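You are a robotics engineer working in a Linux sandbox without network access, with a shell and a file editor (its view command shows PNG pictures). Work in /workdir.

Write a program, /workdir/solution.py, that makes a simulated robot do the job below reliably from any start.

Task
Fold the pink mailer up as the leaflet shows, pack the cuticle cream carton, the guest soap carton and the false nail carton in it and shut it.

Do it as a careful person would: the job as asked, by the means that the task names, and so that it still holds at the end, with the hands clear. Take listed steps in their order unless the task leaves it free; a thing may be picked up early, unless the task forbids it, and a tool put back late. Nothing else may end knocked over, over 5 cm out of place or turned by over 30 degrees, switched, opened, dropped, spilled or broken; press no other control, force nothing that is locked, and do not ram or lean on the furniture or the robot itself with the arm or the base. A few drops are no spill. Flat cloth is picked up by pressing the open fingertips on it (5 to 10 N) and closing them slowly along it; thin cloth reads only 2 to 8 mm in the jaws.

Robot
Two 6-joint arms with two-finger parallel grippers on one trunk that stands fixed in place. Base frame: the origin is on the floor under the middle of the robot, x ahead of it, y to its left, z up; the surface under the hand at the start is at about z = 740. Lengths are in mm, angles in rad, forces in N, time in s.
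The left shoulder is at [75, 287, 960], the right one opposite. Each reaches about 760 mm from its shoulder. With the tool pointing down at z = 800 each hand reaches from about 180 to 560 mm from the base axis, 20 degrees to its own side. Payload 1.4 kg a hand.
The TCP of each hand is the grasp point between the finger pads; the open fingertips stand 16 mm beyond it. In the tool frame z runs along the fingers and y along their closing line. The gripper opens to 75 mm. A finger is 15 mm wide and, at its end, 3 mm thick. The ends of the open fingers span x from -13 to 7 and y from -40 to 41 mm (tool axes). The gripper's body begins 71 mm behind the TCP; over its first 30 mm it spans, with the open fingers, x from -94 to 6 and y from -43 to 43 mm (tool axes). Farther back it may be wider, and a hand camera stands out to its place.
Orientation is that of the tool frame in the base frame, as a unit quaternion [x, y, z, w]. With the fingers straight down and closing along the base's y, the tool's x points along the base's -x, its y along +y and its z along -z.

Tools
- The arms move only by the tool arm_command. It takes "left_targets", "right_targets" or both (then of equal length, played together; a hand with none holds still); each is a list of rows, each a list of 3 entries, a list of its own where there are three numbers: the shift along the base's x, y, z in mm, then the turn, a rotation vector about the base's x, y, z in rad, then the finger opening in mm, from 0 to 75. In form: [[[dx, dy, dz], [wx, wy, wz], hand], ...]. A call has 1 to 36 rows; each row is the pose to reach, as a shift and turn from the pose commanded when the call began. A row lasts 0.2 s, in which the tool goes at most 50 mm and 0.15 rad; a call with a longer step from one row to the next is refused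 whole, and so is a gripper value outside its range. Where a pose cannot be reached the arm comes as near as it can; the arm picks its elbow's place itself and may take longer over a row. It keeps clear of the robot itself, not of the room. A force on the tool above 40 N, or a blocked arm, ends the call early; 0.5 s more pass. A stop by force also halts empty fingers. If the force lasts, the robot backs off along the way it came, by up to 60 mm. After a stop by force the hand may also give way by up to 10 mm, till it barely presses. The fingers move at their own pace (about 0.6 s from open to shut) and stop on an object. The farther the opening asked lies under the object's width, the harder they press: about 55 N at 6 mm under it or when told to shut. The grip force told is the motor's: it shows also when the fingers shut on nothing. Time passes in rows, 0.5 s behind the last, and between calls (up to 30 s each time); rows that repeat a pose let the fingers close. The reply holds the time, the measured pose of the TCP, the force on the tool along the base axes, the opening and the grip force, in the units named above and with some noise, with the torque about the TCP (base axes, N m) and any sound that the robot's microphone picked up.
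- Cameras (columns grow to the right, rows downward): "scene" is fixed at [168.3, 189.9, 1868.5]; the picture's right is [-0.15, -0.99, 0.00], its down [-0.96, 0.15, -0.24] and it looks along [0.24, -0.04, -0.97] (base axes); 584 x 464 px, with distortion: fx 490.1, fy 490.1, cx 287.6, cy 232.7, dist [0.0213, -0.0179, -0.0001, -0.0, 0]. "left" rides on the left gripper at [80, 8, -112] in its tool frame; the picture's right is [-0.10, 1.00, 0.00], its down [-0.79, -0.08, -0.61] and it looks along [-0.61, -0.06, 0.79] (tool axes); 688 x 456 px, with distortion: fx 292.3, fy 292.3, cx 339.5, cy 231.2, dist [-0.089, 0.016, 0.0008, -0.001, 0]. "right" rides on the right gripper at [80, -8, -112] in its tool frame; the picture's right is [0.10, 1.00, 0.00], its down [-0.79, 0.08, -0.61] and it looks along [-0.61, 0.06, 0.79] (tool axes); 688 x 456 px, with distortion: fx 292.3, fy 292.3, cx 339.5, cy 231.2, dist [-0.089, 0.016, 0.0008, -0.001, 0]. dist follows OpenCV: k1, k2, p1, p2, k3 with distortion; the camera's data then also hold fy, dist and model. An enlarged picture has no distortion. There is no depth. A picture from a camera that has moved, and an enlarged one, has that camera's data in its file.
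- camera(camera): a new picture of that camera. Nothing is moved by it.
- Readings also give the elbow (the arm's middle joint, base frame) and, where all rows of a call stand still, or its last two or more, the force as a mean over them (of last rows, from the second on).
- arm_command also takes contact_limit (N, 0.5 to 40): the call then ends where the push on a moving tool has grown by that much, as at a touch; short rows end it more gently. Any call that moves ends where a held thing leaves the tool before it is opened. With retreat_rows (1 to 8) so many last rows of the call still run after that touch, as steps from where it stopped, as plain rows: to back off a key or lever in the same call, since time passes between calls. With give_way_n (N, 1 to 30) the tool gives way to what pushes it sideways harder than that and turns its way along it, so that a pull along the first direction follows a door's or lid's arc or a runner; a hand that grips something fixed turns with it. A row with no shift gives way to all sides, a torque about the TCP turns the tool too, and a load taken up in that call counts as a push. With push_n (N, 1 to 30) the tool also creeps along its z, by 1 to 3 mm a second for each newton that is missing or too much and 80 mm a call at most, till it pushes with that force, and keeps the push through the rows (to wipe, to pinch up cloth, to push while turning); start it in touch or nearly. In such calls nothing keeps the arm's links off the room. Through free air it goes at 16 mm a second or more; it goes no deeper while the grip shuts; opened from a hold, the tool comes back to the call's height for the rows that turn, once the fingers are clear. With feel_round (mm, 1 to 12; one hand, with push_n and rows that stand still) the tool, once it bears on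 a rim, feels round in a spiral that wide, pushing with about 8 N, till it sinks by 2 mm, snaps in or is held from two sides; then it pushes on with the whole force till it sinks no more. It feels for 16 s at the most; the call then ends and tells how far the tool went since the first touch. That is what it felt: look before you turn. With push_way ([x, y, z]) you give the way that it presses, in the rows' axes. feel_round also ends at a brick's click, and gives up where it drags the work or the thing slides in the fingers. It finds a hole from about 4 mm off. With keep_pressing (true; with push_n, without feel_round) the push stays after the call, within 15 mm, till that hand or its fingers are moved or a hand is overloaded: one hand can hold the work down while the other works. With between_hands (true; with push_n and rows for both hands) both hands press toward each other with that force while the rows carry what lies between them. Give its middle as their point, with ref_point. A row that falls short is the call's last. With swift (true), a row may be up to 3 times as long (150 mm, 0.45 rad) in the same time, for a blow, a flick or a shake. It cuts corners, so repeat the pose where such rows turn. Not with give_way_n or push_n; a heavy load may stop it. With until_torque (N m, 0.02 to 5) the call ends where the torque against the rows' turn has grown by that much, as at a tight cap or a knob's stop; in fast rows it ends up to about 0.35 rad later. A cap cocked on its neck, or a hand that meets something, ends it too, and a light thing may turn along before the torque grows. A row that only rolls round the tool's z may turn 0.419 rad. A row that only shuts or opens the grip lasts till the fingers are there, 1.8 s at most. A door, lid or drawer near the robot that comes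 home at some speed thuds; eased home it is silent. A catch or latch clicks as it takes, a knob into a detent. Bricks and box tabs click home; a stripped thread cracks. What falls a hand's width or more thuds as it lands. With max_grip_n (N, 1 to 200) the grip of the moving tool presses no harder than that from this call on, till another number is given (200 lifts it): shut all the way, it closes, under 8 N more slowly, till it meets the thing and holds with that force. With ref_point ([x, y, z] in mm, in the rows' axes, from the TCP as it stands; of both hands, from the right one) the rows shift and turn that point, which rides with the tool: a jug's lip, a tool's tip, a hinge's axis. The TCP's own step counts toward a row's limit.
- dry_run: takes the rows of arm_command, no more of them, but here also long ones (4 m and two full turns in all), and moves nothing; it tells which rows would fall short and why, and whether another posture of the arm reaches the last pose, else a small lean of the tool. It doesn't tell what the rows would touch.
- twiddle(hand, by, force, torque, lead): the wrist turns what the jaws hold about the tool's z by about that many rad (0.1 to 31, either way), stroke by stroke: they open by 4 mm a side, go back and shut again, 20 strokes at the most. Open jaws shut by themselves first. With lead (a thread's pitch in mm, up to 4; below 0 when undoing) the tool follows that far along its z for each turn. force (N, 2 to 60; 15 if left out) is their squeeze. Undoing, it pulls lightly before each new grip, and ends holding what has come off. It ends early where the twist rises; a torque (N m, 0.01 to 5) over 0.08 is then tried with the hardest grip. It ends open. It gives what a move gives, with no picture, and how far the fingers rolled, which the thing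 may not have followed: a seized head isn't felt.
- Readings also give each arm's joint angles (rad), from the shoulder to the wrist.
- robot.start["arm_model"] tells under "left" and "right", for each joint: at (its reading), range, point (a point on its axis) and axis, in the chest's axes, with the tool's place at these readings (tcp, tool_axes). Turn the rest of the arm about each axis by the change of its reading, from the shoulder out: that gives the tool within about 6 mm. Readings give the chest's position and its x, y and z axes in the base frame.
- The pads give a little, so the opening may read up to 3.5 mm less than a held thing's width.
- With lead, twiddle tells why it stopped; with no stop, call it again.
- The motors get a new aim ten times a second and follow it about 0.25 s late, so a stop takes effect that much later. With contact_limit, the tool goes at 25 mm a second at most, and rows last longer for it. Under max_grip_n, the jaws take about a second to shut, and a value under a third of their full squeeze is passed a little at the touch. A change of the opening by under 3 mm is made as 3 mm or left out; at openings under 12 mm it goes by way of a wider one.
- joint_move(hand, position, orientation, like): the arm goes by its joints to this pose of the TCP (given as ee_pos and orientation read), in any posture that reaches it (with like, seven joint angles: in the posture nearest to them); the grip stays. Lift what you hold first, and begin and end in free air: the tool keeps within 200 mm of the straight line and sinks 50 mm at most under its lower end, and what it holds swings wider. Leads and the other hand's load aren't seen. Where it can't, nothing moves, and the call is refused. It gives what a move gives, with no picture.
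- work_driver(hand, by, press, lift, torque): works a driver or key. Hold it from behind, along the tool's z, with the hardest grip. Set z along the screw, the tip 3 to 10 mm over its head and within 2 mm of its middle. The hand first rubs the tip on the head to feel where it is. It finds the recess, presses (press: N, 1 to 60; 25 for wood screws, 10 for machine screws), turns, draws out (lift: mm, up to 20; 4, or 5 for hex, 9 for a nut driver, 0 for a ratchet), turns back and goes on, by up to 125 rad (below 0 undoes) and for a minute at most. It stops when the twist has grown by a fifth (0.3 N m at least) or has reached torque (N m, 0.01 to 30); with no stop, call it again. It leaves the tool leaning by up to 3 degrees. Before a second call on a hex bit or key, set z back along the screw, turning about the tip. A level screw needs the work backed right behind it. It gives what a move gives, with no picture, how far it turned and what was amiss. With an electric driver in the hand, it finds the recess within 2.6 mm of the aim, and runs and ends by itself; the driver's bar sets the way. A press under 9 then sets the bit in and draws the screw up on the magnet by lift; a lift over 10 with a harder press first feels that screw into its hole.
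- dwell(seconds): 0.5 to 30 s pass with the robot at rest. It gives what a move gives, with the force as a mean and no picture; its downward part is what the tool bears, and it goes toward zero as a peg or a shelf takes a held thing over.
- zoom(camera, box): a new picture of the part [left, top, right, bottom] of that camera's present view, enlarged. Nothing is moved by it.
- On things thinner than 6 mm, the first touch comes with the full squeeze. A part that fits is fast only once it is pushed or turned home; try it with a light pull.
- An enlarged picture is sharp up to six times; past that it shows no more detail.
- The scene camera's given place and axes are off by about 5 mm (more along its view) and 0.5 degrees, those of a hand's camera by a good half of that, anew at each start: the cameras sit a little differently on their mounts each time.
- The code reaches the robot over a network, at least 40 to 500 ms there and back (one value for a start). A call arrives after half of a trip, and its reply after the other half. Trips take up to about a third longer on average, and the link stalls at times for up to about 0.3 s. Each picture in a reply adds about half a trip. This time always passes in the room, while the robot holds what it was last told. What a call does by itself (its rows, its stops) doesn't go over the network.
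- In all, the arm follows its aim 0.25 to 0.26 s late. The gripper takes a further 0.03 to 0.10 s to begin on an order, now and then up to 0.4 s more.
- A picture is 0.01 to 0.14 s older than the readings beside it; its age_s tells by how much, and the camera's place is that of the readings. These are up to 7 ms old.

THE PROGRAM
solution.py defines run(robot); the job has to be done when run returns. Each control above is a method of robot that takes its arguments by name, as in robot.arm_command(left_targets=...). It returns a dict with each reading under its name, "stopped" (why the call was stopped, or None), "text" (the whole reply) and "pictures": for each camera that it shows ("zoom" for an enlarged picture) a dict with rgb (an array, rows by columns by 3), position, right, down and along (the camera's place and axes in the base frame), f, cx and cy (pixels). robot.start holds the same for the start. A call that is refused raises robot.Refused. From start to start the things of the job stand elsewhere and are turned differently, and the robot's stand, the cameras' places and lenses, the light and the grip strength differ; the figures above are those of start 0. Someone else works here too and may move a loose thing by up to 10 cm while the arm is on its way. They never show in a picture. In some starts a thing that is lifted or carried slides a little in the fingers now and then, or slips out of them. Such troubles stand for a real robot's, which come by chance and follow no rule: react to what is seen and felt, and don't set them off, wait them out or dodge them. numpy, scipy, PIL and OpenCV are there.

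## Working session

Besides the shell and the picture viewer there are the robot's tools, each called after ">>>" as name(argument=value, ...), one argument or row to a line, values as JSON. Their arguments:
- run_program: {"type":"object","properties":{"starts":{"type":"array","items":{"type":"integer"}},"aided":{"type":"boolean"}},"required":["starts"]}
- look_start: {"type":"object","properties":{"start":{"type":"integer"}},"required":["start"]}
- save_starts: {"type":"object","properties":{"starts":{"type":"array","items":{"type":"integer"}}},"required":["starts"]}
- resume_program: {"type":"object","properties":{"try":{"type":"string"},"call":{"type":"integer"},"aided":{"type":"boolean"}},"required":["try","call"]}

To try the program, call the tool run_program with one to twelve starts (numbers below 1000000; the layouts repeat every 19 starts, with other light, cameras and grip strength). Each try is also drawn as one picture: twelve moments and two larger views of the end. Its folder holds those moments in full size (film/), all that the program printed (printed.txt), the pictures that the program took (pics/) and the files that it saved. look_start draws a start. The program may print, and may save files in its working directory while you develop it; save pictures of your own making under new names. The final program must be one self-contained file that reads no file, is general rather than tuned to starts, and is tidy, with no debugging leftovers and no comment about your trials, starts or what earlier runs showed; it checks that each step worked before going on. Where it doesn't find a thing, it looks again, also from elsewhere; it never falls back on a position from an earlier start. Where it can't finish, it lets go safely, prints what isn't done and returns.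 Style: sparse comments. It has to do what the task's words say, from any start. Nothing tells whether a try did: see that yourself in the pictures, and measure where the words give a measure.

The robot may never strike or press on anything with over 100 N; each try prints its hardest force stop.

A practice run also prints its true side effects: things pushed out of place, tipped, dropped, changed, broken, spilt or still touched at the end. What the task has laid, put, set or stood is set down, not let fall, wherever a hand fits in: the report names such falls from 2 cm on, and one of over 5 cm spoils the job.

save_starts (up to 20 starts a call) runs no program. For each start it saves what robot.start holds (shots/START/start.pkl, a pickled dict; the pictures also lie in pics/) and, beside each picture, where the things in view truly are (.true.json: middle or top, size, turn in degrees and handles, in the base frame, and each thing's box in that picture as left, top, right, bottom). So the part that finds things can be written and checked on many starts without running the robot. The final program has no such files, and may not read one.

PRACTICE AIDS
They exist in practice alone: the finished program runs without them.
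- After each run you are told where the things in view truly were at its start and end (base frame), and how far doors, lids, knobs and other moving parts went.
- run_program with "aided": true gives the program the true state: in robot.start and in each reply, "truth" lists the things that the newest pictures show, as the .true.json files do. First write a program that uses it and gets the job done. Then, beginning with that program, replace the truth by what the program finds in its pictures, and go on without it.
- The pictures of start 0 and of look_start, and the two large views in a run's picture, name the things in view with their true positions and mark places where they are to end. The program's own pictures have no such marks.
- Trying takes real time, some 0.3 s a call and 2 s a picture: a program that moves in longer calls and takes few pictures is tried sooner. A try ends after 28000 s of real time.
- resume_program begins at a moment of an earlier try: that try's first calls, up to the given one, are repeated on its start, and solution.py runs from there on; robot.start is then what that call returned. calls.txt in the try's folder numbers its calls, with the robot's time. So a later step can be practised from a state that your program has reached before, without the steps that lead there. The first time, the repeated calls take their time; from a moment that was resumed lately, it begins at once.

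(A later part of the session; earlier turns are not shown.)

View /workdir/tmp/a.png

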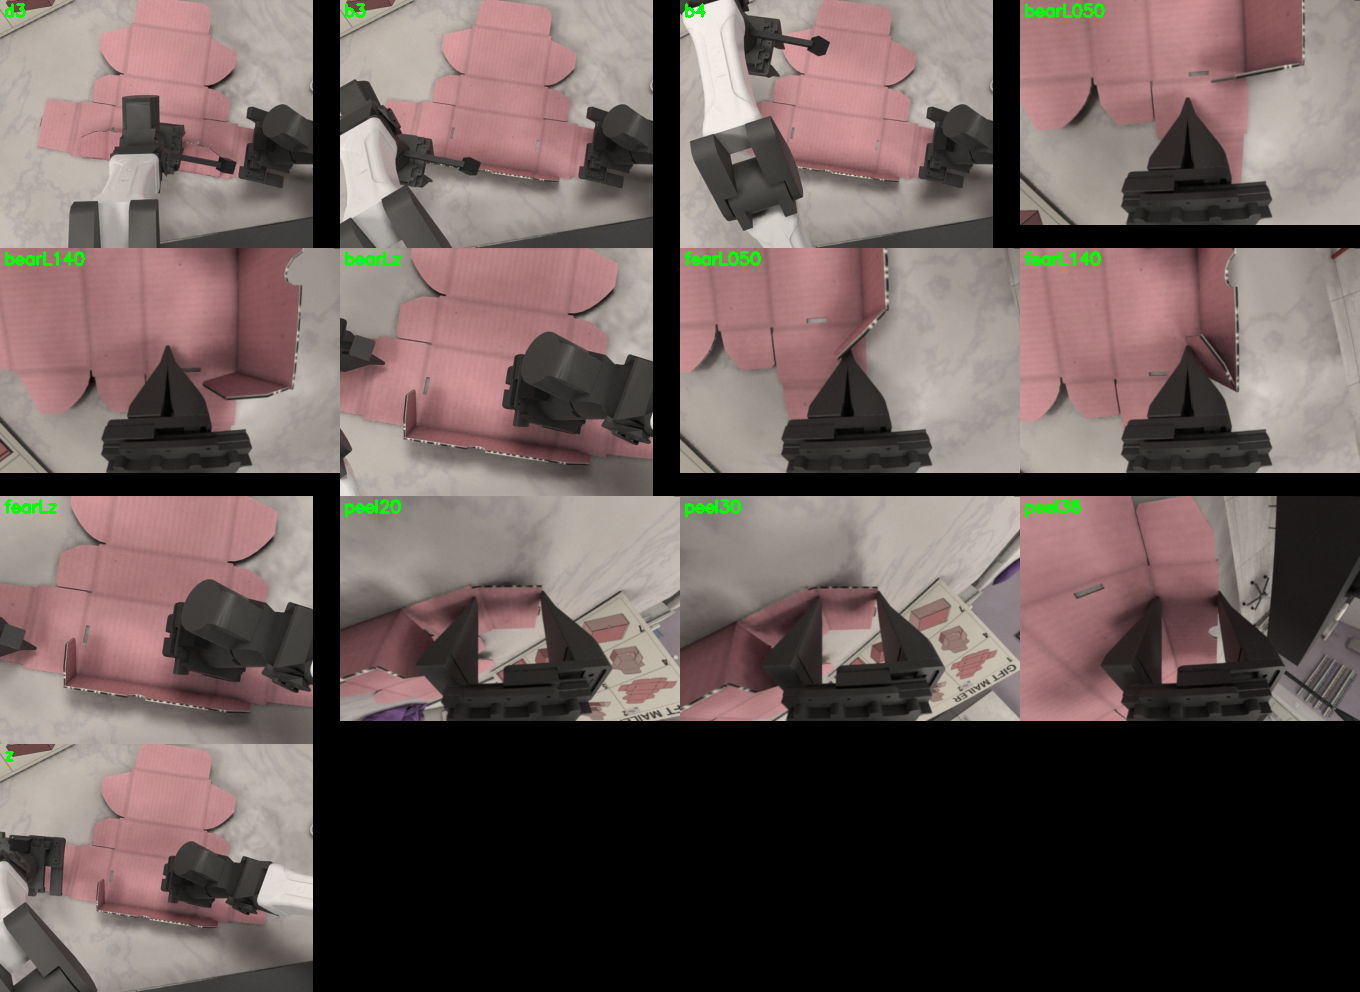

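```bash
cd /workdir && cat dev/c0_base.py && cat dev/c1_arm.py
```

```text
import cv2
import numpy as np
from scipy.spatial.transform import Rotation as Rot

TABLE = 740.0
BOARD = 2.8
UP = np.array([0.0, 0.0, 1.0])
DOWN = np.diag([-1.0, 1.0, -1.0])


class Failed(Exception):
    """A step that could not be done."""


def vec(*values):
    return np.array(values, float)


def rv(rotvec):
    return Rot.from_rotvec(rotvec).as_matrix()


def rz(degrees):
    return rv([0, 0, np.radians(degrees)])


def log(R):
    return Rot.from_matrix(R).as_rotvec()


def heading(degrees):
    return rz(degrees)[:, 0]


def bearing(v):
    return np.degrees(np.arctan2(v[1], v[0]))


def wrap(degrees):
    return (degrees + 180) % 360 - 180


def hand(facing=0.0, ahead=0.0, left=0.0):
    """A hand whose camera is opposite to `facing`, its fingertips swung ahead and to the left."""
    return rz(facing) @ rv([0, -np.radians(ahead), 0]) @ rv([np.radians(left), 0, 0]) @ DOWN


class Chain:
    """An arm's kinematics in closed form: a swivel, three pitch joints, a wrist swing and a roll."""

    def __init__(self, model, chest):
        joints = [0, 1, 3, 4, 5, 6]
        at, limits, point, axis = (np.array(model[k], float)[joints] for k in ('at', 'range', 'point', 'axis'))
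        point, tcp = point + chest, np.add(model['tcp'], chest)
        R = Rot.from_matrix(np.transpose(model['tool_axes'])).as_matrix()
        self.foot = point[0] * (1, 1, 0)
        swivel = bearing(axis[1]) - 90
        radial = heading(swivel)
        wrist = point[5] + axis[5] * ((point[4] - point[5]) @ axis[5])
        self.tool = (tcp - wrist) @ R
        wrist_angles = Rot.from_matrix(rz(-swivel) @ R @ DOWN).as_euler('YXZ')
        plane = [(p - self.foot) @ radial - 1j * p[2] for p in (*point[1:4], wrist)]
        self.shoulder, self.links = plane[0], np.diff(plane)
        self.links[2] *= np.exp(-1j * wrist_angles[0])
        self.bend = np.angle(self.links[1] / self.links[0])
        self.zero = vec(np.radians(swivel), 0, 0, *wrist_angles)
        sign = np.sign([axis[0, 2], 1, 1, 1, axis[4] @ radial, -axis[5] @ R[:, 2]])
        self.limits = np.sort(self.zero[:, None] + sign[:, None] * (limits - at[:, None]), axis=1)
        self.limits[2] = 0.3 - self.bend, 2.98 - at[2]

    def fk(self, q):
        """Tool position and rotation, and a point on and the direction of each joint axis."""
        pitch = np.cumsum(q[1:4])
        plane = self.shoulder + np.cumsum([0, *(self.links * np.exp(1j * pitch))])
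        swivel = rz(np.degrees(q[0]))
        points = self.foot + np.outer(plane.real, swivel[:, 0]) - np.outer(plane.imag, UP)
        R = swivel @ Rot.from_euler('YXZ', [pitch[2], q[4], q[5]]).as_matrix() @ DOWN
        swing = swivel[:, 0] * np.cos(pitch[2]) - UP * np.sin(pitch[2])
        axes = np.array([UP, *[swivel[:, 1]] * 3, swing, -R[:, 2]])
        return points[3] + R @ self.tool, R, np.array([self.foot, *points, points[3]]), axes

    def ik(self, p, R):
        wrist = p - R @ self.tool - self.foot
        swivel = bearing(wrist)
        pitch, swing, roll = Rot.from_matrix(rz(-swivel) @ R @ DOWN).as_euler('YXZ')
        span = np.hypot(*wrist[:2]) - 1j * wrist[2] - self.shoulder - self.links[2] * np.exp(1j * pitch)
        a, b = abs(self.links[:2])
        elbow = np.arccos(np.clip((abs(span) ** 2 - a * a - b * b) / (2 * a * b), -1, 1)) - self.bend
        upper = np.angle(span / (self.links[0] + self.links[1] * np.exp(1j * elbow)))
        return vec(np.radians(swivel), upper, elbow, pitch - upper - elbow, swing, roll)

    def slack(self, q):
        return min((q - self.limits[:, 0]).min(), (self.limits[:, 1] - q).min())


class Pose:
    """Where a fingertip is to be: finger 0 is the middle, +1 and -1 the pads on either side."""

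    def __init__(self, tip, R, grip=0.0, finger=0, force=(0, 0, 0), squeeze=0.0):
        self.tip, self.R, self.grip, self.finger = np.array(tip, float), R, grip, finger
        self.force, self.squeeze = np.array(force, float), squeeze

    @property
    def offset(self):
        return vec(0, self.finger * self.grip / 2, 18)

    @property
    def tcp(self):
        return self.tip - self.R @ self.offset

    def resting(self):
        """Raised so that the fingertip's lowest corner is at the height given for the tip."""
        sides = [self.finger * 3, 0] if self.finger else [-3 - self.grip / 2, 3 + self.grip / 2]
        return self.but(-UP * min(self.R[2] @ (x, y, 0) for x in (-4, 6) for y in sides))

    def but(self, shift=(0, 0, 0), **changes):
        return Pose(**{**vars(self), 'tip': self.tip + shift, **changes})

    def toward(self, other, share):
        def mix(a, b):
            return a + (b - a) * share
        return Pose(mix(self.tip, other.tip), rv(log(other.R @ self.R.T) * share) @ self.R,
                    mix(self.grip, other.grip), mix(self.finger, other.finger), mix(self.force, other.force),
                    other.squeeze)


class Arm:
    """One arm with the errors of its readings: joint zeros, sag, the base's place and the camera's."""

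    GIVE = 1e-3 / vec(330, 330, 330, 17, 11.5, 11.5)
    FLEX = 1e-3 / 1100
    FRICTION = np.radians([0.12, 0.15, 0.15, 0.33, 0.33, 0.4])
    PLAY = np.radians(0.08)
    SPREAD = np.r_[np.radians([1, 1, 1, 2.5, 1.5, 2.5]), [1e-5] * 2, np.radians([0.8] * 3), [8] * 3,
                   np.radians([0.4] * 3), [2.5] * 3]

    def __init__(self, name, start):
        self.name = name
        self.chain = Chain(start['arm_model'][name], vec(*start['chest position']).round(-1))
        self.error = np.zeros(len(self.SPREAD))
        self.lead = np.zeros(6)
        self.read(start)
        self.let_rest()
        self.goal = self.now(Pose(UP, DOWN, self.opening))

    def read(self, reply):
        self.p = vec(*reply[self.name + '_ee_pos'])
        self.R = Rot.from_quat(reply[self.name + '_orientation']).as_matrix()
        self.opening = reply[self.name + '_opening']
        self.felt = vec(*reply[self.name + '_contact_force'])
        self.q = self.chain.ik(self.p, self.R)

    def let_rest(self):
        """With nothing touched, the reading tells what the motors were last told."""
        self.told = self.chain.fk(self.q + self.lead)[:2]

    def levers(self, q):
        p, _, points, _ = self.chain.fk(q)
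        return (p - points[1:3]) @ heading(np.degrees(q[0])) - 300

    def true(self, q):
        q = q + self.error[:6] + self.PLAY * -self.lead / self.FRICTION
        q[1:3] += self.error[6:8] * self.levers(q)
        p, R = self.chain.fk(q)[:2]
        base, pivot = rv(self.error[8:11]), self.chain.foot + UP * 900
        return base @ (p - pivot) + pivot + self.error[11:14], base @ R

    def twists(self, eye, eye_axes):
        """How each error turns and shifts the hand's camera."""
        _, _, points, axes = self.chain.fk(self.q)
        turn = np.r_[axes, axes[1:3] * self.levers(self.q)[:, None], np.eye(3), np.zeros((3, 3)),
                     eye_axes.T, np.zeros((3, 3))]
        about = np.r_[points, points[1:3], [self.chain.foot + UP * 900] * 6, [eye] * 6]
        shift = np.cross(about, turn)
        shift[11:14], shift[17:20] = np.eye(3), eye_axes.T
        return np.c_[turn, shift]

    def eye(self, p, R):
        """The true place of the camera that is read at p, R."""
        tcp, tool = self.true(self.q)
        fix = tool @ self.R.T
        return tcp + fix @ (p - self.p + R @ self.error[17:20]), fix @ R @ rv(self.error[14:17])

    def now(self, like=None):
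        """The true present pose, told by the same fingertip as the goal."""
        like = like or self.goal
        p, R = self.true(self.q - self.FLEX * self.torque(self.q, like))
        return like.but(tip=p + R @ like.offset, R=R, force=(0, 0, 0))

    def torque(self, q, pose):
        p, R, points, axes = self.chain.fk(q)
        return np.cross(axes, p + R @ pose.offset - points) @ pose.force

    def joints(self, pose):
        p, R = pose.tcp, pose.R
        for _ in range(3):
            q = self.chain.ik(p, R)
            true_p, true_R = self.true(q)
            p, R = p + pose.tcp - true_p, pose.R @ true_R.T @ R
        return self.chain.ik(p, R)

    def reaches(self, *poses, slack=0.03):
        return all(self.chain.slack(self.joints(pose)) > slack for pose in poses)

    def leaned(self, pose):
        """The pose with the fingers swung outward as far as it takes to reach it."""
        axis = np.cross(heading(bearing(pose.tip - self.chain.foot)), UP)
        for lean in range(0, 65, 4):
            tried = pose.but(R=rv(axis * np.radians(lean)) @ pose.R)
            if self.reaches(tried, slack=0.06):
                return tried
        return pose

    def rows(self, poses):
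        """Rows that lead the soft joints through the poses, ahead by their friction and the force."""
        out = []
        (p0, R0), before = self.told, self.joints(self.goal)
        for pose in poses:
            q = self.joints(pose)
            self.lead = np.clip(self.lead + 3 * (q - before), -self.FRICTION, self.FRICTION)
            before = q
            p, R = self.told = self.chain.fk(q + self.lead + (self.GIVE + self.FLEX) * self.torque(q, pose))[:2]
            out.append([(p - p0).tolist(), log(R @ R0.T).tolist(), float(np.clip(pose.grip - pose.squeeze, 0, 75))])
        self.goal = poses[-1]
        return out


class Arms:
    """Both arms, moved in true coordinates."""

    def __init__(self, robot):
        self.robot = robot
        self.left, self.right = Arm('left', robot.start), Arm('right', robot.start)

    def call(self, control, **arguments):
        reply = self.reply = getattr(self.robot, control)(**arguments)
        if 'left_ee_pos' in reply:
            self.left.read(reply)
            self.right.read(reply)
        return reply

    def move(self, paths, speed=35.0, **options):
        """Plays {arm: poses}, speed in mm a row; False if the robot cut it short."""
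        steps = {}
        for arm, path in paths.items():
            steps[arm], at = [], arm.goal
            for pose in path:
                n = int(np.ceil(max(np.linalg.norm(pose.tcp - at.tcp) / speed,
                                    np.linalg.norm(log(pose.R @ at.R.T)) / min(0.11, 0.015 * speed),
                                    np.linalg.norm(pose.force - at.force) / 3, 0.5)))
                steps[arm] += [at.toward(pose, (i + 1) / n) for i in range(n)]
                at = pose
            if not arm.reaches(*steps[arm], slack=0):
                raise Failed(f'the {arm.name} hand cannot reach {pose.tip.round()}')
        count = max(map(len, steps.values()))
        for first in range(0, count, 36):
            rows = range(first, min(count, first + 36))
            targets = {arm.name + '_targets': arm.rows([poses[min(i, len(poses) - 1)] for i in rows])
                       for arm, poses in steps.items()}
            reply = self.call('arm_command', **targets, **options)
            if reply['stopped'] or 'out of reach' in reply['text']:
                print('CUT', reply['stopped'], [l for l in reply['text'].split('\n') if 'reach' in l])
                for arm in steps:
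                    arm.let_rest()
                    arm.goal = arm.now()
                return False
        return True

    def swing(self, goals):
        """Takes the hands to their goals by turning each joint evenly."""
        paths = {}
        for arm, goal in goals.items():
            a, b = arm.joints(arm.goal), arm.joints(goal)
            between = np.linspace(a, b, int(abs(b - a).max() / 0.09) + 2)[1:-1]
            paths[arm] = [goal.but(tip=p + R @ goal.offset, R=R) for p, R in map(arm.true, between)] + [goal]
        return self.move(paths, 45)

    def settle(self, arm, within=1.0):
        """Brings a hand that touches nothing onto its goal."""
        for _ in range(3):
            self.move({arm: [arm.goal] * 2})
            if np.linalg.norm(arm.now().tip - arm.goal.tip) < within:
                break
            arm.told = arm.chain.fk(arm.chain.ik(*arm.told) - 0.7 * (arm.joints(arm.goal) - arm.q))[:2]

    def press(self, arm, pose, newtons=7):
        """Sets the fingertips down where the pose says and presses; gives the height they found."""
        self.move({arm: [pose.but(UP * 10)]})
        self.settle(arm)
        self.move({arm: [pose.but(UP * 2), pose.but(force=-UP * 7)]}, 6)
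        for _ in range(4):
            sink = arm.now().tip[2] - arm.goal.tip[2] if arm.felt[2] > 5 else -2.5
            if abs(sink) < 1.2:
                break
            self.move({arm: [arm.goal.but(UP * sink)]})
        if newtons != 7:
            self.move({arm: [arm.goal.but(force=-UP * newtons)]})
        return arm.now().tip[2] - pose.tip[2]

    def land(self, arm, pose, newtons):
        """Sets the fingertips down where the pose says and presses; gives the height they found."""
        self.move({arm: [pose.but(UP * 8)]})
        self.settle(arm)
        free = arm.felt[2]
        self.move({arm: [pose.but(UP * 2), pose]}, 3)
        for _ in range(8):
            if arm.felt[2] > max(free, 0) + 5:
                break
            self.move({arm: [arm.goal.but(-UP * 1.5)]})
        else:
            raise Failed(f'the {arm.name} hand finds nothing to press on')
        tip = arm.now(pose.but(force=-UP * arm.felt[2])).tip
        self.move({arm: [pose.but(tip=tip, force=-UP * newtons)]})
        return tip[2] - pose.tip[2]

    def release(self, arm, shift):
        at = arm.now()
        self.move({arm: [at, arm.leaned(at.but(shift))]}, 20)

    def insist(self, arm, way):
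        """Pushes on along a way until the fingertip has got as far as its goal."""
        target = arm.goal.tip
        for _ in range(4):
            short = (target - arm.now().tip) @ way
            if short < 0.7 or (arm.goal.tip - target) @ way > 20:
                break
            self.move({arm: [arm.goal.but(way * min(short, 8))]})
        return short
```

```bash
cd /workdir && cat dev/c2_blank.py dev/c3_world.py
```

```text
def _blank():
    """The panels as they lie flat: x runs toward the lid, y to the left."""
    def mirrored(half):
        return half + [(x, -y) for x, y in half[::-1]]

    out = [('floor', None, None, None, mirrored([(-51.5, 88.3), (51.5, 88.3)]), ()),
           ('front', 'floor', (-51.5, 0), (0, 1), mirrored([(-113.6, 85), (-51.5, 85)]), (3,)),
           ('back', 'floor', (51.5, 0), (0, -1), mirrored([(51.5, 85), (114.7, 85)]), ()),
           ('lid', 'back', (114.7, 0), (0, -1), mirrored([(114.7, 77), (214.2, 77)]), ()),
           ('flap', 'lid', (214.2, 0), (0, -1),
            mirrored([(214.2, 71.8), (250, 71.8), (257, 70), (263, 66), (268, 59), (270.5, 50)]),
            range(11))]
    ear = [(54.5, 85), (53.5, 127.5), (57.5, 131), (96, 131), (110.4, 105.7), (112, 85)]
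    wing = [(117.5, 77), (119.5, 86), (123.5, 95), (132, 107.5), (144, 119), (159.5, 130),
            (187.5, 130), (207.5, 77)]
    for s, side in ((1, 'L'), (-1, 'R')):
        for name, parent, hinge, outline, free in (
                ('fear', 'front', 85, [(-x, y) for x, y in ear], range(5)),
                ('bear', 'back', 85, ear, range(5)),
                ('wing', 'lid', 77, wing, range(7)),
                ('outer', 'floor', 88.3, [(-52.5, 88.3), (-52.5, 151.4), (52.5, 151.4), (52.5, 88.3)], (0, 2)),
                ('top', 'outer' + side, 151.4, [(-48.6, 151.4), (-48.6, 158), (48.6, 158), (48.6, 151.4)], (0, 2)),
                ('inner', 'top' + side, 158, [(-48.5, 158), (-45.3, 218.4), (45.3, 218.4), (48.5, 158)], range(3))):
            out.append((name + side, parent, (0, s * hinge), (s, 0), [(x, s * y) for x, y in outline], free))
    return out


class Blank:
    """The mailer as stiff panels on hinges."""

    def __init__(self):
        panels = _blank()
        self.names = [p[0] for p in panels]
        self.index = {n: i for i, n in enumerate(self.names)}
        self.parent = [self.index.get(p[1]) for p in panels]
        self.pivot = np.array([[*(p[2] or (0, 0)), 0] for p in panels], float)
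        self.axis = np.array([[*(p[3] or (0, 0)), 0] for p in panels], float)
        self.outline = [np.array(p[4], float) for p in panels]
        self.chain = np.zeros((len(panels), len(panels)), bool)
        self.borders = []
        points = []
        for i, poly in enumerate(self.outline):
            j = i
            while j:
                self.chain[i, j] = True
                j = self.parent[j]
            step = np.roll(poly, -1, 0) - poly
            normal = step[:, ::-1] * (1, -1) / np.linalg.norm(step, axis=1)[:, None]
            normal *= np.sign(((poly - poly.mean(0)) * normal).sum(1))[:, None]
            self.borders.append((normal, (poly * normal).sum(1)))
            for k in panels[i][5]:
                n = max(1, round(np.linalg.norm(step[k]) / 5))
                for t in (np.arange(n) + 0.5) / n:
                    p = poly[k] + t * step[k]
                    notch = self.names[i] == 'front' and abs(p[1]) < 15
                    tab = self.names[i].startswith('inner') and abs(p[0]) < 12
                    if not notch and not tab:
                        points.append((i, *p, 0, *normal[k], 0))
        for s in (1, -1):
            for x in (-6, 0, 6):
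                points += [(0, x, s * 78.7, 0, 0, s, 0), (0, x, s * 84, 0, 0, -s, 0)]
            points += [(0, 10.5, s * 81.3, 0, -1, 0, 0), (0, -10.5, s * 81.3, 0, 1, 0, 0)]
        points = np.array(points, float)
        self.owner, self.points, self.outward = points[:, 0].astype(int), points[:, 1:4], points[:, 4:]

    def frames(self, place, angles):
        """Rotation and shift of each panel from flat coordinates to the base frame."""
        turns = Rot.from_rotvec(self.axis * np.radians(angles)[:, None]).as_matrix()
        R = np.empty_like(turns)
        t = np.empty((len(turns), 3))
        R[0], t[0] = rz(place[2]), (place[0], place[1], TABLE + BOARD / 2)
        for i, j in enumerate(self.parent[1:], 1):
            R[i] = R[j] @ turns[i]
            t[i] = t[j] + (R[j] - R[i]) @ self.pivot[i]
        return R, t

    def hits(self, R, t, eye, points, grow=0.0):
        """For each panel and point, the share of the way from eye to point where the sight line crosses it."""
        out = np.full((len(R), len(points)), np.inf)
        for i, (normal, offset) in enumerate(self.borders):
            e, d = (eye - t[i]) @ R[i], (points - eye) @ R[i]
            k = -e[2] / np.where(abs(d[:, 2]) < 1e-9, 1e-9, d[:, 2])
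            inside = ((e[:2] + k[:, None] * d[:, :2]) @ normal.T - offset).max(1) < grow
            out[i] = np.where(inside & (k > 0), k, np.inf)
        return out


BLANK = Blank()


class View:
    """A picture with its camera; R holds the picture's right, down and along as columns."""

    def __init__(self, picture):
        self.rgb = np.asarray(picture['rgb'], np.float32)
        self.p = np.array(picture['position'], float)
        self.R = Rot.from_matrix(np.array([picture[k] for k in ('right', 'down', 'along')], float).T).as_matrix()
        self.f = np.array([picture['f'], picture.get('fy', picture['f'])], float)
        self.c = np.array([picture['cx'], picture['cy']], float)
        self.dist = np.array(picture.get('dist', np.zeros(5)), float)
        self.size = np.array(self.rgb.shape[1::-1])
        light = self.rgb.sum(2)
        bright = light > np.percentile(light, 40)
        tint = self.rgb[bright] / light[bright, None]
        grey = np.median(tint[tint[:, 0] - tint[:, 1] <= np.percentile(tint[:, 0] - tint[:, 1], 30)], axis=0)
        self.rgb = self.rgb / (3 * grey).astype(np.float32)
        self.light = self.rgb.mean(2)
        self.white = np.percentile(self.light, 85)
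        self.red = self.rgb[..., 0] - self.rgb[..., 1]

    def project(self, points, p=None, R=None):
        q = (points - (self.p if p is None else p)) @ (self.R if R is None else R)
        x = q[..., :2] / np.maximum(q[..., 2:], 1e-3)
        r2 = np.minimum((x ** 2).sum(-1, keepdims=True), 3.0)
        k1, k2, p1, p2, k3 = self.dist
        uv = x * (1 + r2 * (k1 + r2 * (k2 + r2 * k3)) + 2 * (x @ (p2, p1))[..., None]) + r2 * (p2, p1)
        return np.clip(uv * self.f + self.c, -5000, 5000)

    def inside(self, uv, border=2):
        return ((uv > border) & (uv < self.size - 1 - border)).all(-1)

    @staticmethod
    def sample(image, uv):
        uv = uv.astype(np.float32)
        return cv2.remap(image, uv[..., 0], uv[..., 1], cv2.INTER_LINEAR, borderMode=cv2.BORDER_REPLICATE)

    def rim(self, R, t):
        """The visible points of the cut edges, with their outward directions in the picture."""
        own = BLANK.owner
        points = np.einsum('nij,nj->ni', R[own], BLANK.points) + t[own]
        outward, normal = np.einsum('nij,nj->ni', R[own], BLANK.outward), R[own, :, 2]
        sight = self.p - points
        reach = np.linalg.norm(sight, axis=1)
        facing = (sight * normal).sum(1) / reach
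        points = points + normal * (np.sign(facing) * BOARD / 2)[:, None]
        uv = self.project(points)
        along = self.project(points + np.cross(normal, outward)) - uv
        across = along[:, ::-1] * (1, -1) / (np.linalg.norm(along, axis=1)[:, None] + 1e-9)
        across *= np.sign(((self.project(points + outward) - uv) * across).sum(1))[:, None]
        k = BLANK.hits(R, t, self.p, points - outward, 1.0)
        k[own, np.arange(len(own))] = np.inf
        seen = ((1 - k.min(0)) * reach < 1.0) & (abs(facing) > 0.12) & self.inside(uv, 3)
        seen &= (-sight @ self.R[:, 2] > 0.5 * reach) & (points[:, 2] > TABLE + 0.5)
        return own[seen], points[seen], uv[seen], across[seen]

    def edges(self, uv, across, span):
        """How far outward the nearest step from pink to not pink lies; nan where there is none."""
        s = np.arange(-span - 2, span + 2.01, 0.5)
        line = uv[:, None] + across[:, None] * s[:, None]
        side = across[:, None, ::-1] * (1, -1)
        red = sum(self.sample(self.red, line + d * side) for d in (-1.5, 0, 1.5)) / 3
        light = self.sample(self.light, line)
        fall = red[:, 2:-6] + red[:, 1:-7] - red[:, 6:-2] - red[:, 7:-1]
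        inner, outer = red[:, :-8] / (light[:, :-8] + 5), red[:, 8:] / (light[:, 8:] + 5)
        peak = (fall >= np.roll(fall, 1, 1)) & (fall > np.roll(fall, -1, 1))
        peak &= (inner > 0.2) & (fall > 0.5 * red[:, :-8]) & (outer < 0.8 * inner)
        peak &= (light[:, 8:] > 0.5 * light[:, :-8]) & (light[:, :-8] > 0.25 * self.white) & self.inside(line[:, 4:-4])
        peak[:, [0, -1]] = False
        s = s[4:-4]
        j = np.where(peak, abs(s), np.inf).argmin(1).clip(1, len(s) - 2)
        n = np.arange(len(j))
        a, b, c = fall[n, j - 1], fall[n, j], fall[n, j + 1]
        return np.where(peak[n, j], s[j] + 0.25 * (a - c) / np.minimum(a - 2 * b + c, -1e-6), np.nan)


class World:
    """What is known of the mailer and of the cameras' errors, as one Gaussian estimate."""

    def __init__(self, arms):
        self.arms = arms
        n = len(Arm.SPREAD)
        self.slots = {'place': slice(0, 3), 'angles': slice(3, 20), 'scene': slice(20, 26),
                      'left': slice(26, 26 + n), 'right': slice(26 + n, 26 + 2 * n)}
        self.x = np.zeros(26 + 2 * n)
        self.C = np.diag(np.r_[[1e3] * 3, [0] * 17, np.radians([0.5] * 3), [6] * 3, Arm.SPREAD, Arm.SPREAD] ** 2)
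        self.place, self.angles = self.x[self.slots['place']], self.x[self.slots['angles']]
        for arm in (arms.left, arms.right):
            arm.error = self.x[self.slots[arm.name]]

    def frames(self):
        return BLANK.frames(self.place, self.angles)

    def point(self, x, y, z=0.0):
        """From the mailer's axes, z above the table, to the base frame."""
        return vec(*self.place[:2], TABLE) + rz(self.place[2]) @ (x, y, z)

    def on(self, panel, x, y, z=0.0, **angles):
        """A point of a panel, given as it lies flat, with some hinges at other angles."""
        bent = self.angles.copy()
        for name, angle in angles.items():
            bent[BLANK.index[name]] = angle
        R, t = BLANK.frames(self.place, bent)
        return R[BLANK.index[panel]] @ (x, y, z) + t[BLANK.index[panel]]

    def hand(self, facing=0.0, ahead=0.0, left=0.0):
        return hand(self.place[2] + facing, ahead, left)

    def along(self, x, y, z=0.0):
        return rz(self.place[2]) @ (x, y, z)

    def expect(self, spread, **angles):
        for name, angle in angles.items():
            self.angles[BLANK.index[name]] = angle
        self.doubt(**dict.fromkeys(angles, spread))

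    def doubt(self, mm=0.0, **angles):
        """Forgets what a push may have changed."""
        self.C[range(3), range(3)] += vec(mm, mm, mm / 2) ** 2
        for name, spread in angles.items():
            i = 3 + BLANK.index[name]
            self.C[i, i] += spread ** 2

    def view(self, camera, box=None):
        reply = self.arms.call('zoom', camera=camera, box=box) if box else self.arms.call('camera', camera=camera)
        view = View(reply['pictures']['zoom' if box else camera])
        view.camera, view.told = camera, (view.p, view.R)
        self.aim(view)
        return view

    def aim(self, view, jitter=np.zeros(6)):
        """Puts the view's camera where it truly is; gives the twists of the errors behind that."""
        twists = np.zeros((len(self.x) + 6, 6))
        slot = self.slots[view.camera]
        if view.camera == 'scene':
            p, R = view.told[0] + self.x[slot][3:], rv(self.x[slot][:3]) @ view.told[1]
            about = p
        else:
            arm = getattr(self.arms, view.camera)
            p, R = arm.eye(*view.told)
            twists[slot], about = arm.twists(p, R), arm.p
        twists[-6:] = np.block([[np.eye(3), np.cross(about, np.eye(3))], [np.zeros((3, 3)), np.eye(3)]])
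        if view.camera == 'scene':
            twists[slot] = twists[-6:]
        view.p, view.R = about + rv(jitter[:3]) @ (p - about) + jitter[3:], rv(jitter[:3]) @ R
        return twists

    def slopes(self, view, twists, R, t, own, points, across):
        """How far each edge point moves across its edge in the picture for each unknown."""
        uv = view.project(points)
        pull = np.stack([((view.project(points + step) - uv) * across).sum(1) for step in np.eye(3)], 1)
        wrench = np.c_[np.cross(points, pull), pull]
        J = -wrench @ twists.T
        axes = np.radians(np.r_[[UP], np.einsum('nij,nj->ni', R, BLANK.axis)])
        pivots = np.r_[t[:1], np.einsum('nij,nj->ni', R, BLANK.pivot) + t]
        J[:, :2] = pull[:, :2]
        J[:, 2:20] = wrench @ np.c_[axes, np.cross(pivots, axes)].T
        J[:, 3:20] *= BLANK.chain[own]
        return J

    def fit(self, view):
        """Moves the estimate onto the edges seen; gives the share of the predicted edges that were found."""
        n = len(self.x)
        noise = np.r_[np.radians([0.12] * 3), [0.5] * 3] * (0.1 if view.camera == 'scene' else 1)
        prior, C0 = np.r_[self.x, np.zeros(6)], np.diag(np.r_[np.zeros(n), noise ** 2])
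        C0[:n, :n] = self.C
        x, C = prior, C0
        for shrink in (1, 0.7, 0.45, 0.3, 0.2, 0.1, 0, 0):
            twists = self.aim(view, x[n:])
            R, t = self.frames()
            own, points, uv, across = view.rim(R, t)
            if len(own) < 12:
                break
            J = self.slopes(view, twists, R, t, own, points, across)
            reach = np.clip(3 * shrink * np.sqrt((J @ C0 * J).sum(1)), 3, 40)
            miss = view.edges(uv, across, reach.max())
            found = abs(miss) < reach
            J, miss, scale = J[found], miss[found], reach[found] / 5
            target, left = miss + J @ (x - prior), miss
            for _ in range(4):
                weight = 1 / (1 + (left / scale) ** 2) / (1.5 * scale) ** 2
                C = np.linalg.solve(np.eye(n + 6) + C0 @ (J.T * weight) @ J, C0)
                step = C @ (J.T @ (weight * target))
                left = target - J @ step
            x = prior + step
            self.x[:] = x[:n]
        else:
            share = (abs(left) < 1.2).sum() / len(own)
            self.last = (share, len(own), np.median(abs(left)) if len(left) else 9, x[n:])
            if share > 0.3:
                self.C = (C + C.T)[:n, :n] / 2
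                self.aim(view, x[n:])
                return share
        self.x[:] = prior[:n]
        self.aim(view)
        return 0.0

    def find_flat(self):
        """Looks for the flat blank anywhere on the table."""
        view, cell = self.view('scene'), 4.0
        x, y = np.meshgrid(np.arange(-200, 1100, cell), np.arange(-700, 1000, cell))
        uv = view.project(np.stack([x, y, np.full_like(x, TABLE)], -1))
        red, light = view.sample(view.red, uv), view.sample(view.light, uv)
        pink = ((red > 0.2 * light) & (light > 0.4 * view.white) & view.inside(uv)).astype(np.float32)
        best = (0, None)
        for yaw in range(-180, 180, 3):
            shape = np.zeros((161, 161), np.float32)
            for poly in BLANK.outline:
                cv2.fillPoly(shape, [np.int32(poly @ rz(yaw)[:2, :2].T / cell + 80.5)], 1)
            shape = 2 * shape - cv2.dilate(shape, np.ones((11, 11)))
            _, score, _, (i, j) = cv2.minMaxLoc(cv2.matchTemplate(pink, shape, cv2.TM_CCORR))
            best = max(best, (score / (shape > 0).sum(), (x[j + 80, i + 80], y[j + 80, i + 80], yaw)))
        if best[0] < 0.4:
            return 0.0
        self.place[:] = best[1]
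        self.C[:3], self.C[:, :3] = 0, 0
        self.doubt(15)
        return self.fit(view)
```

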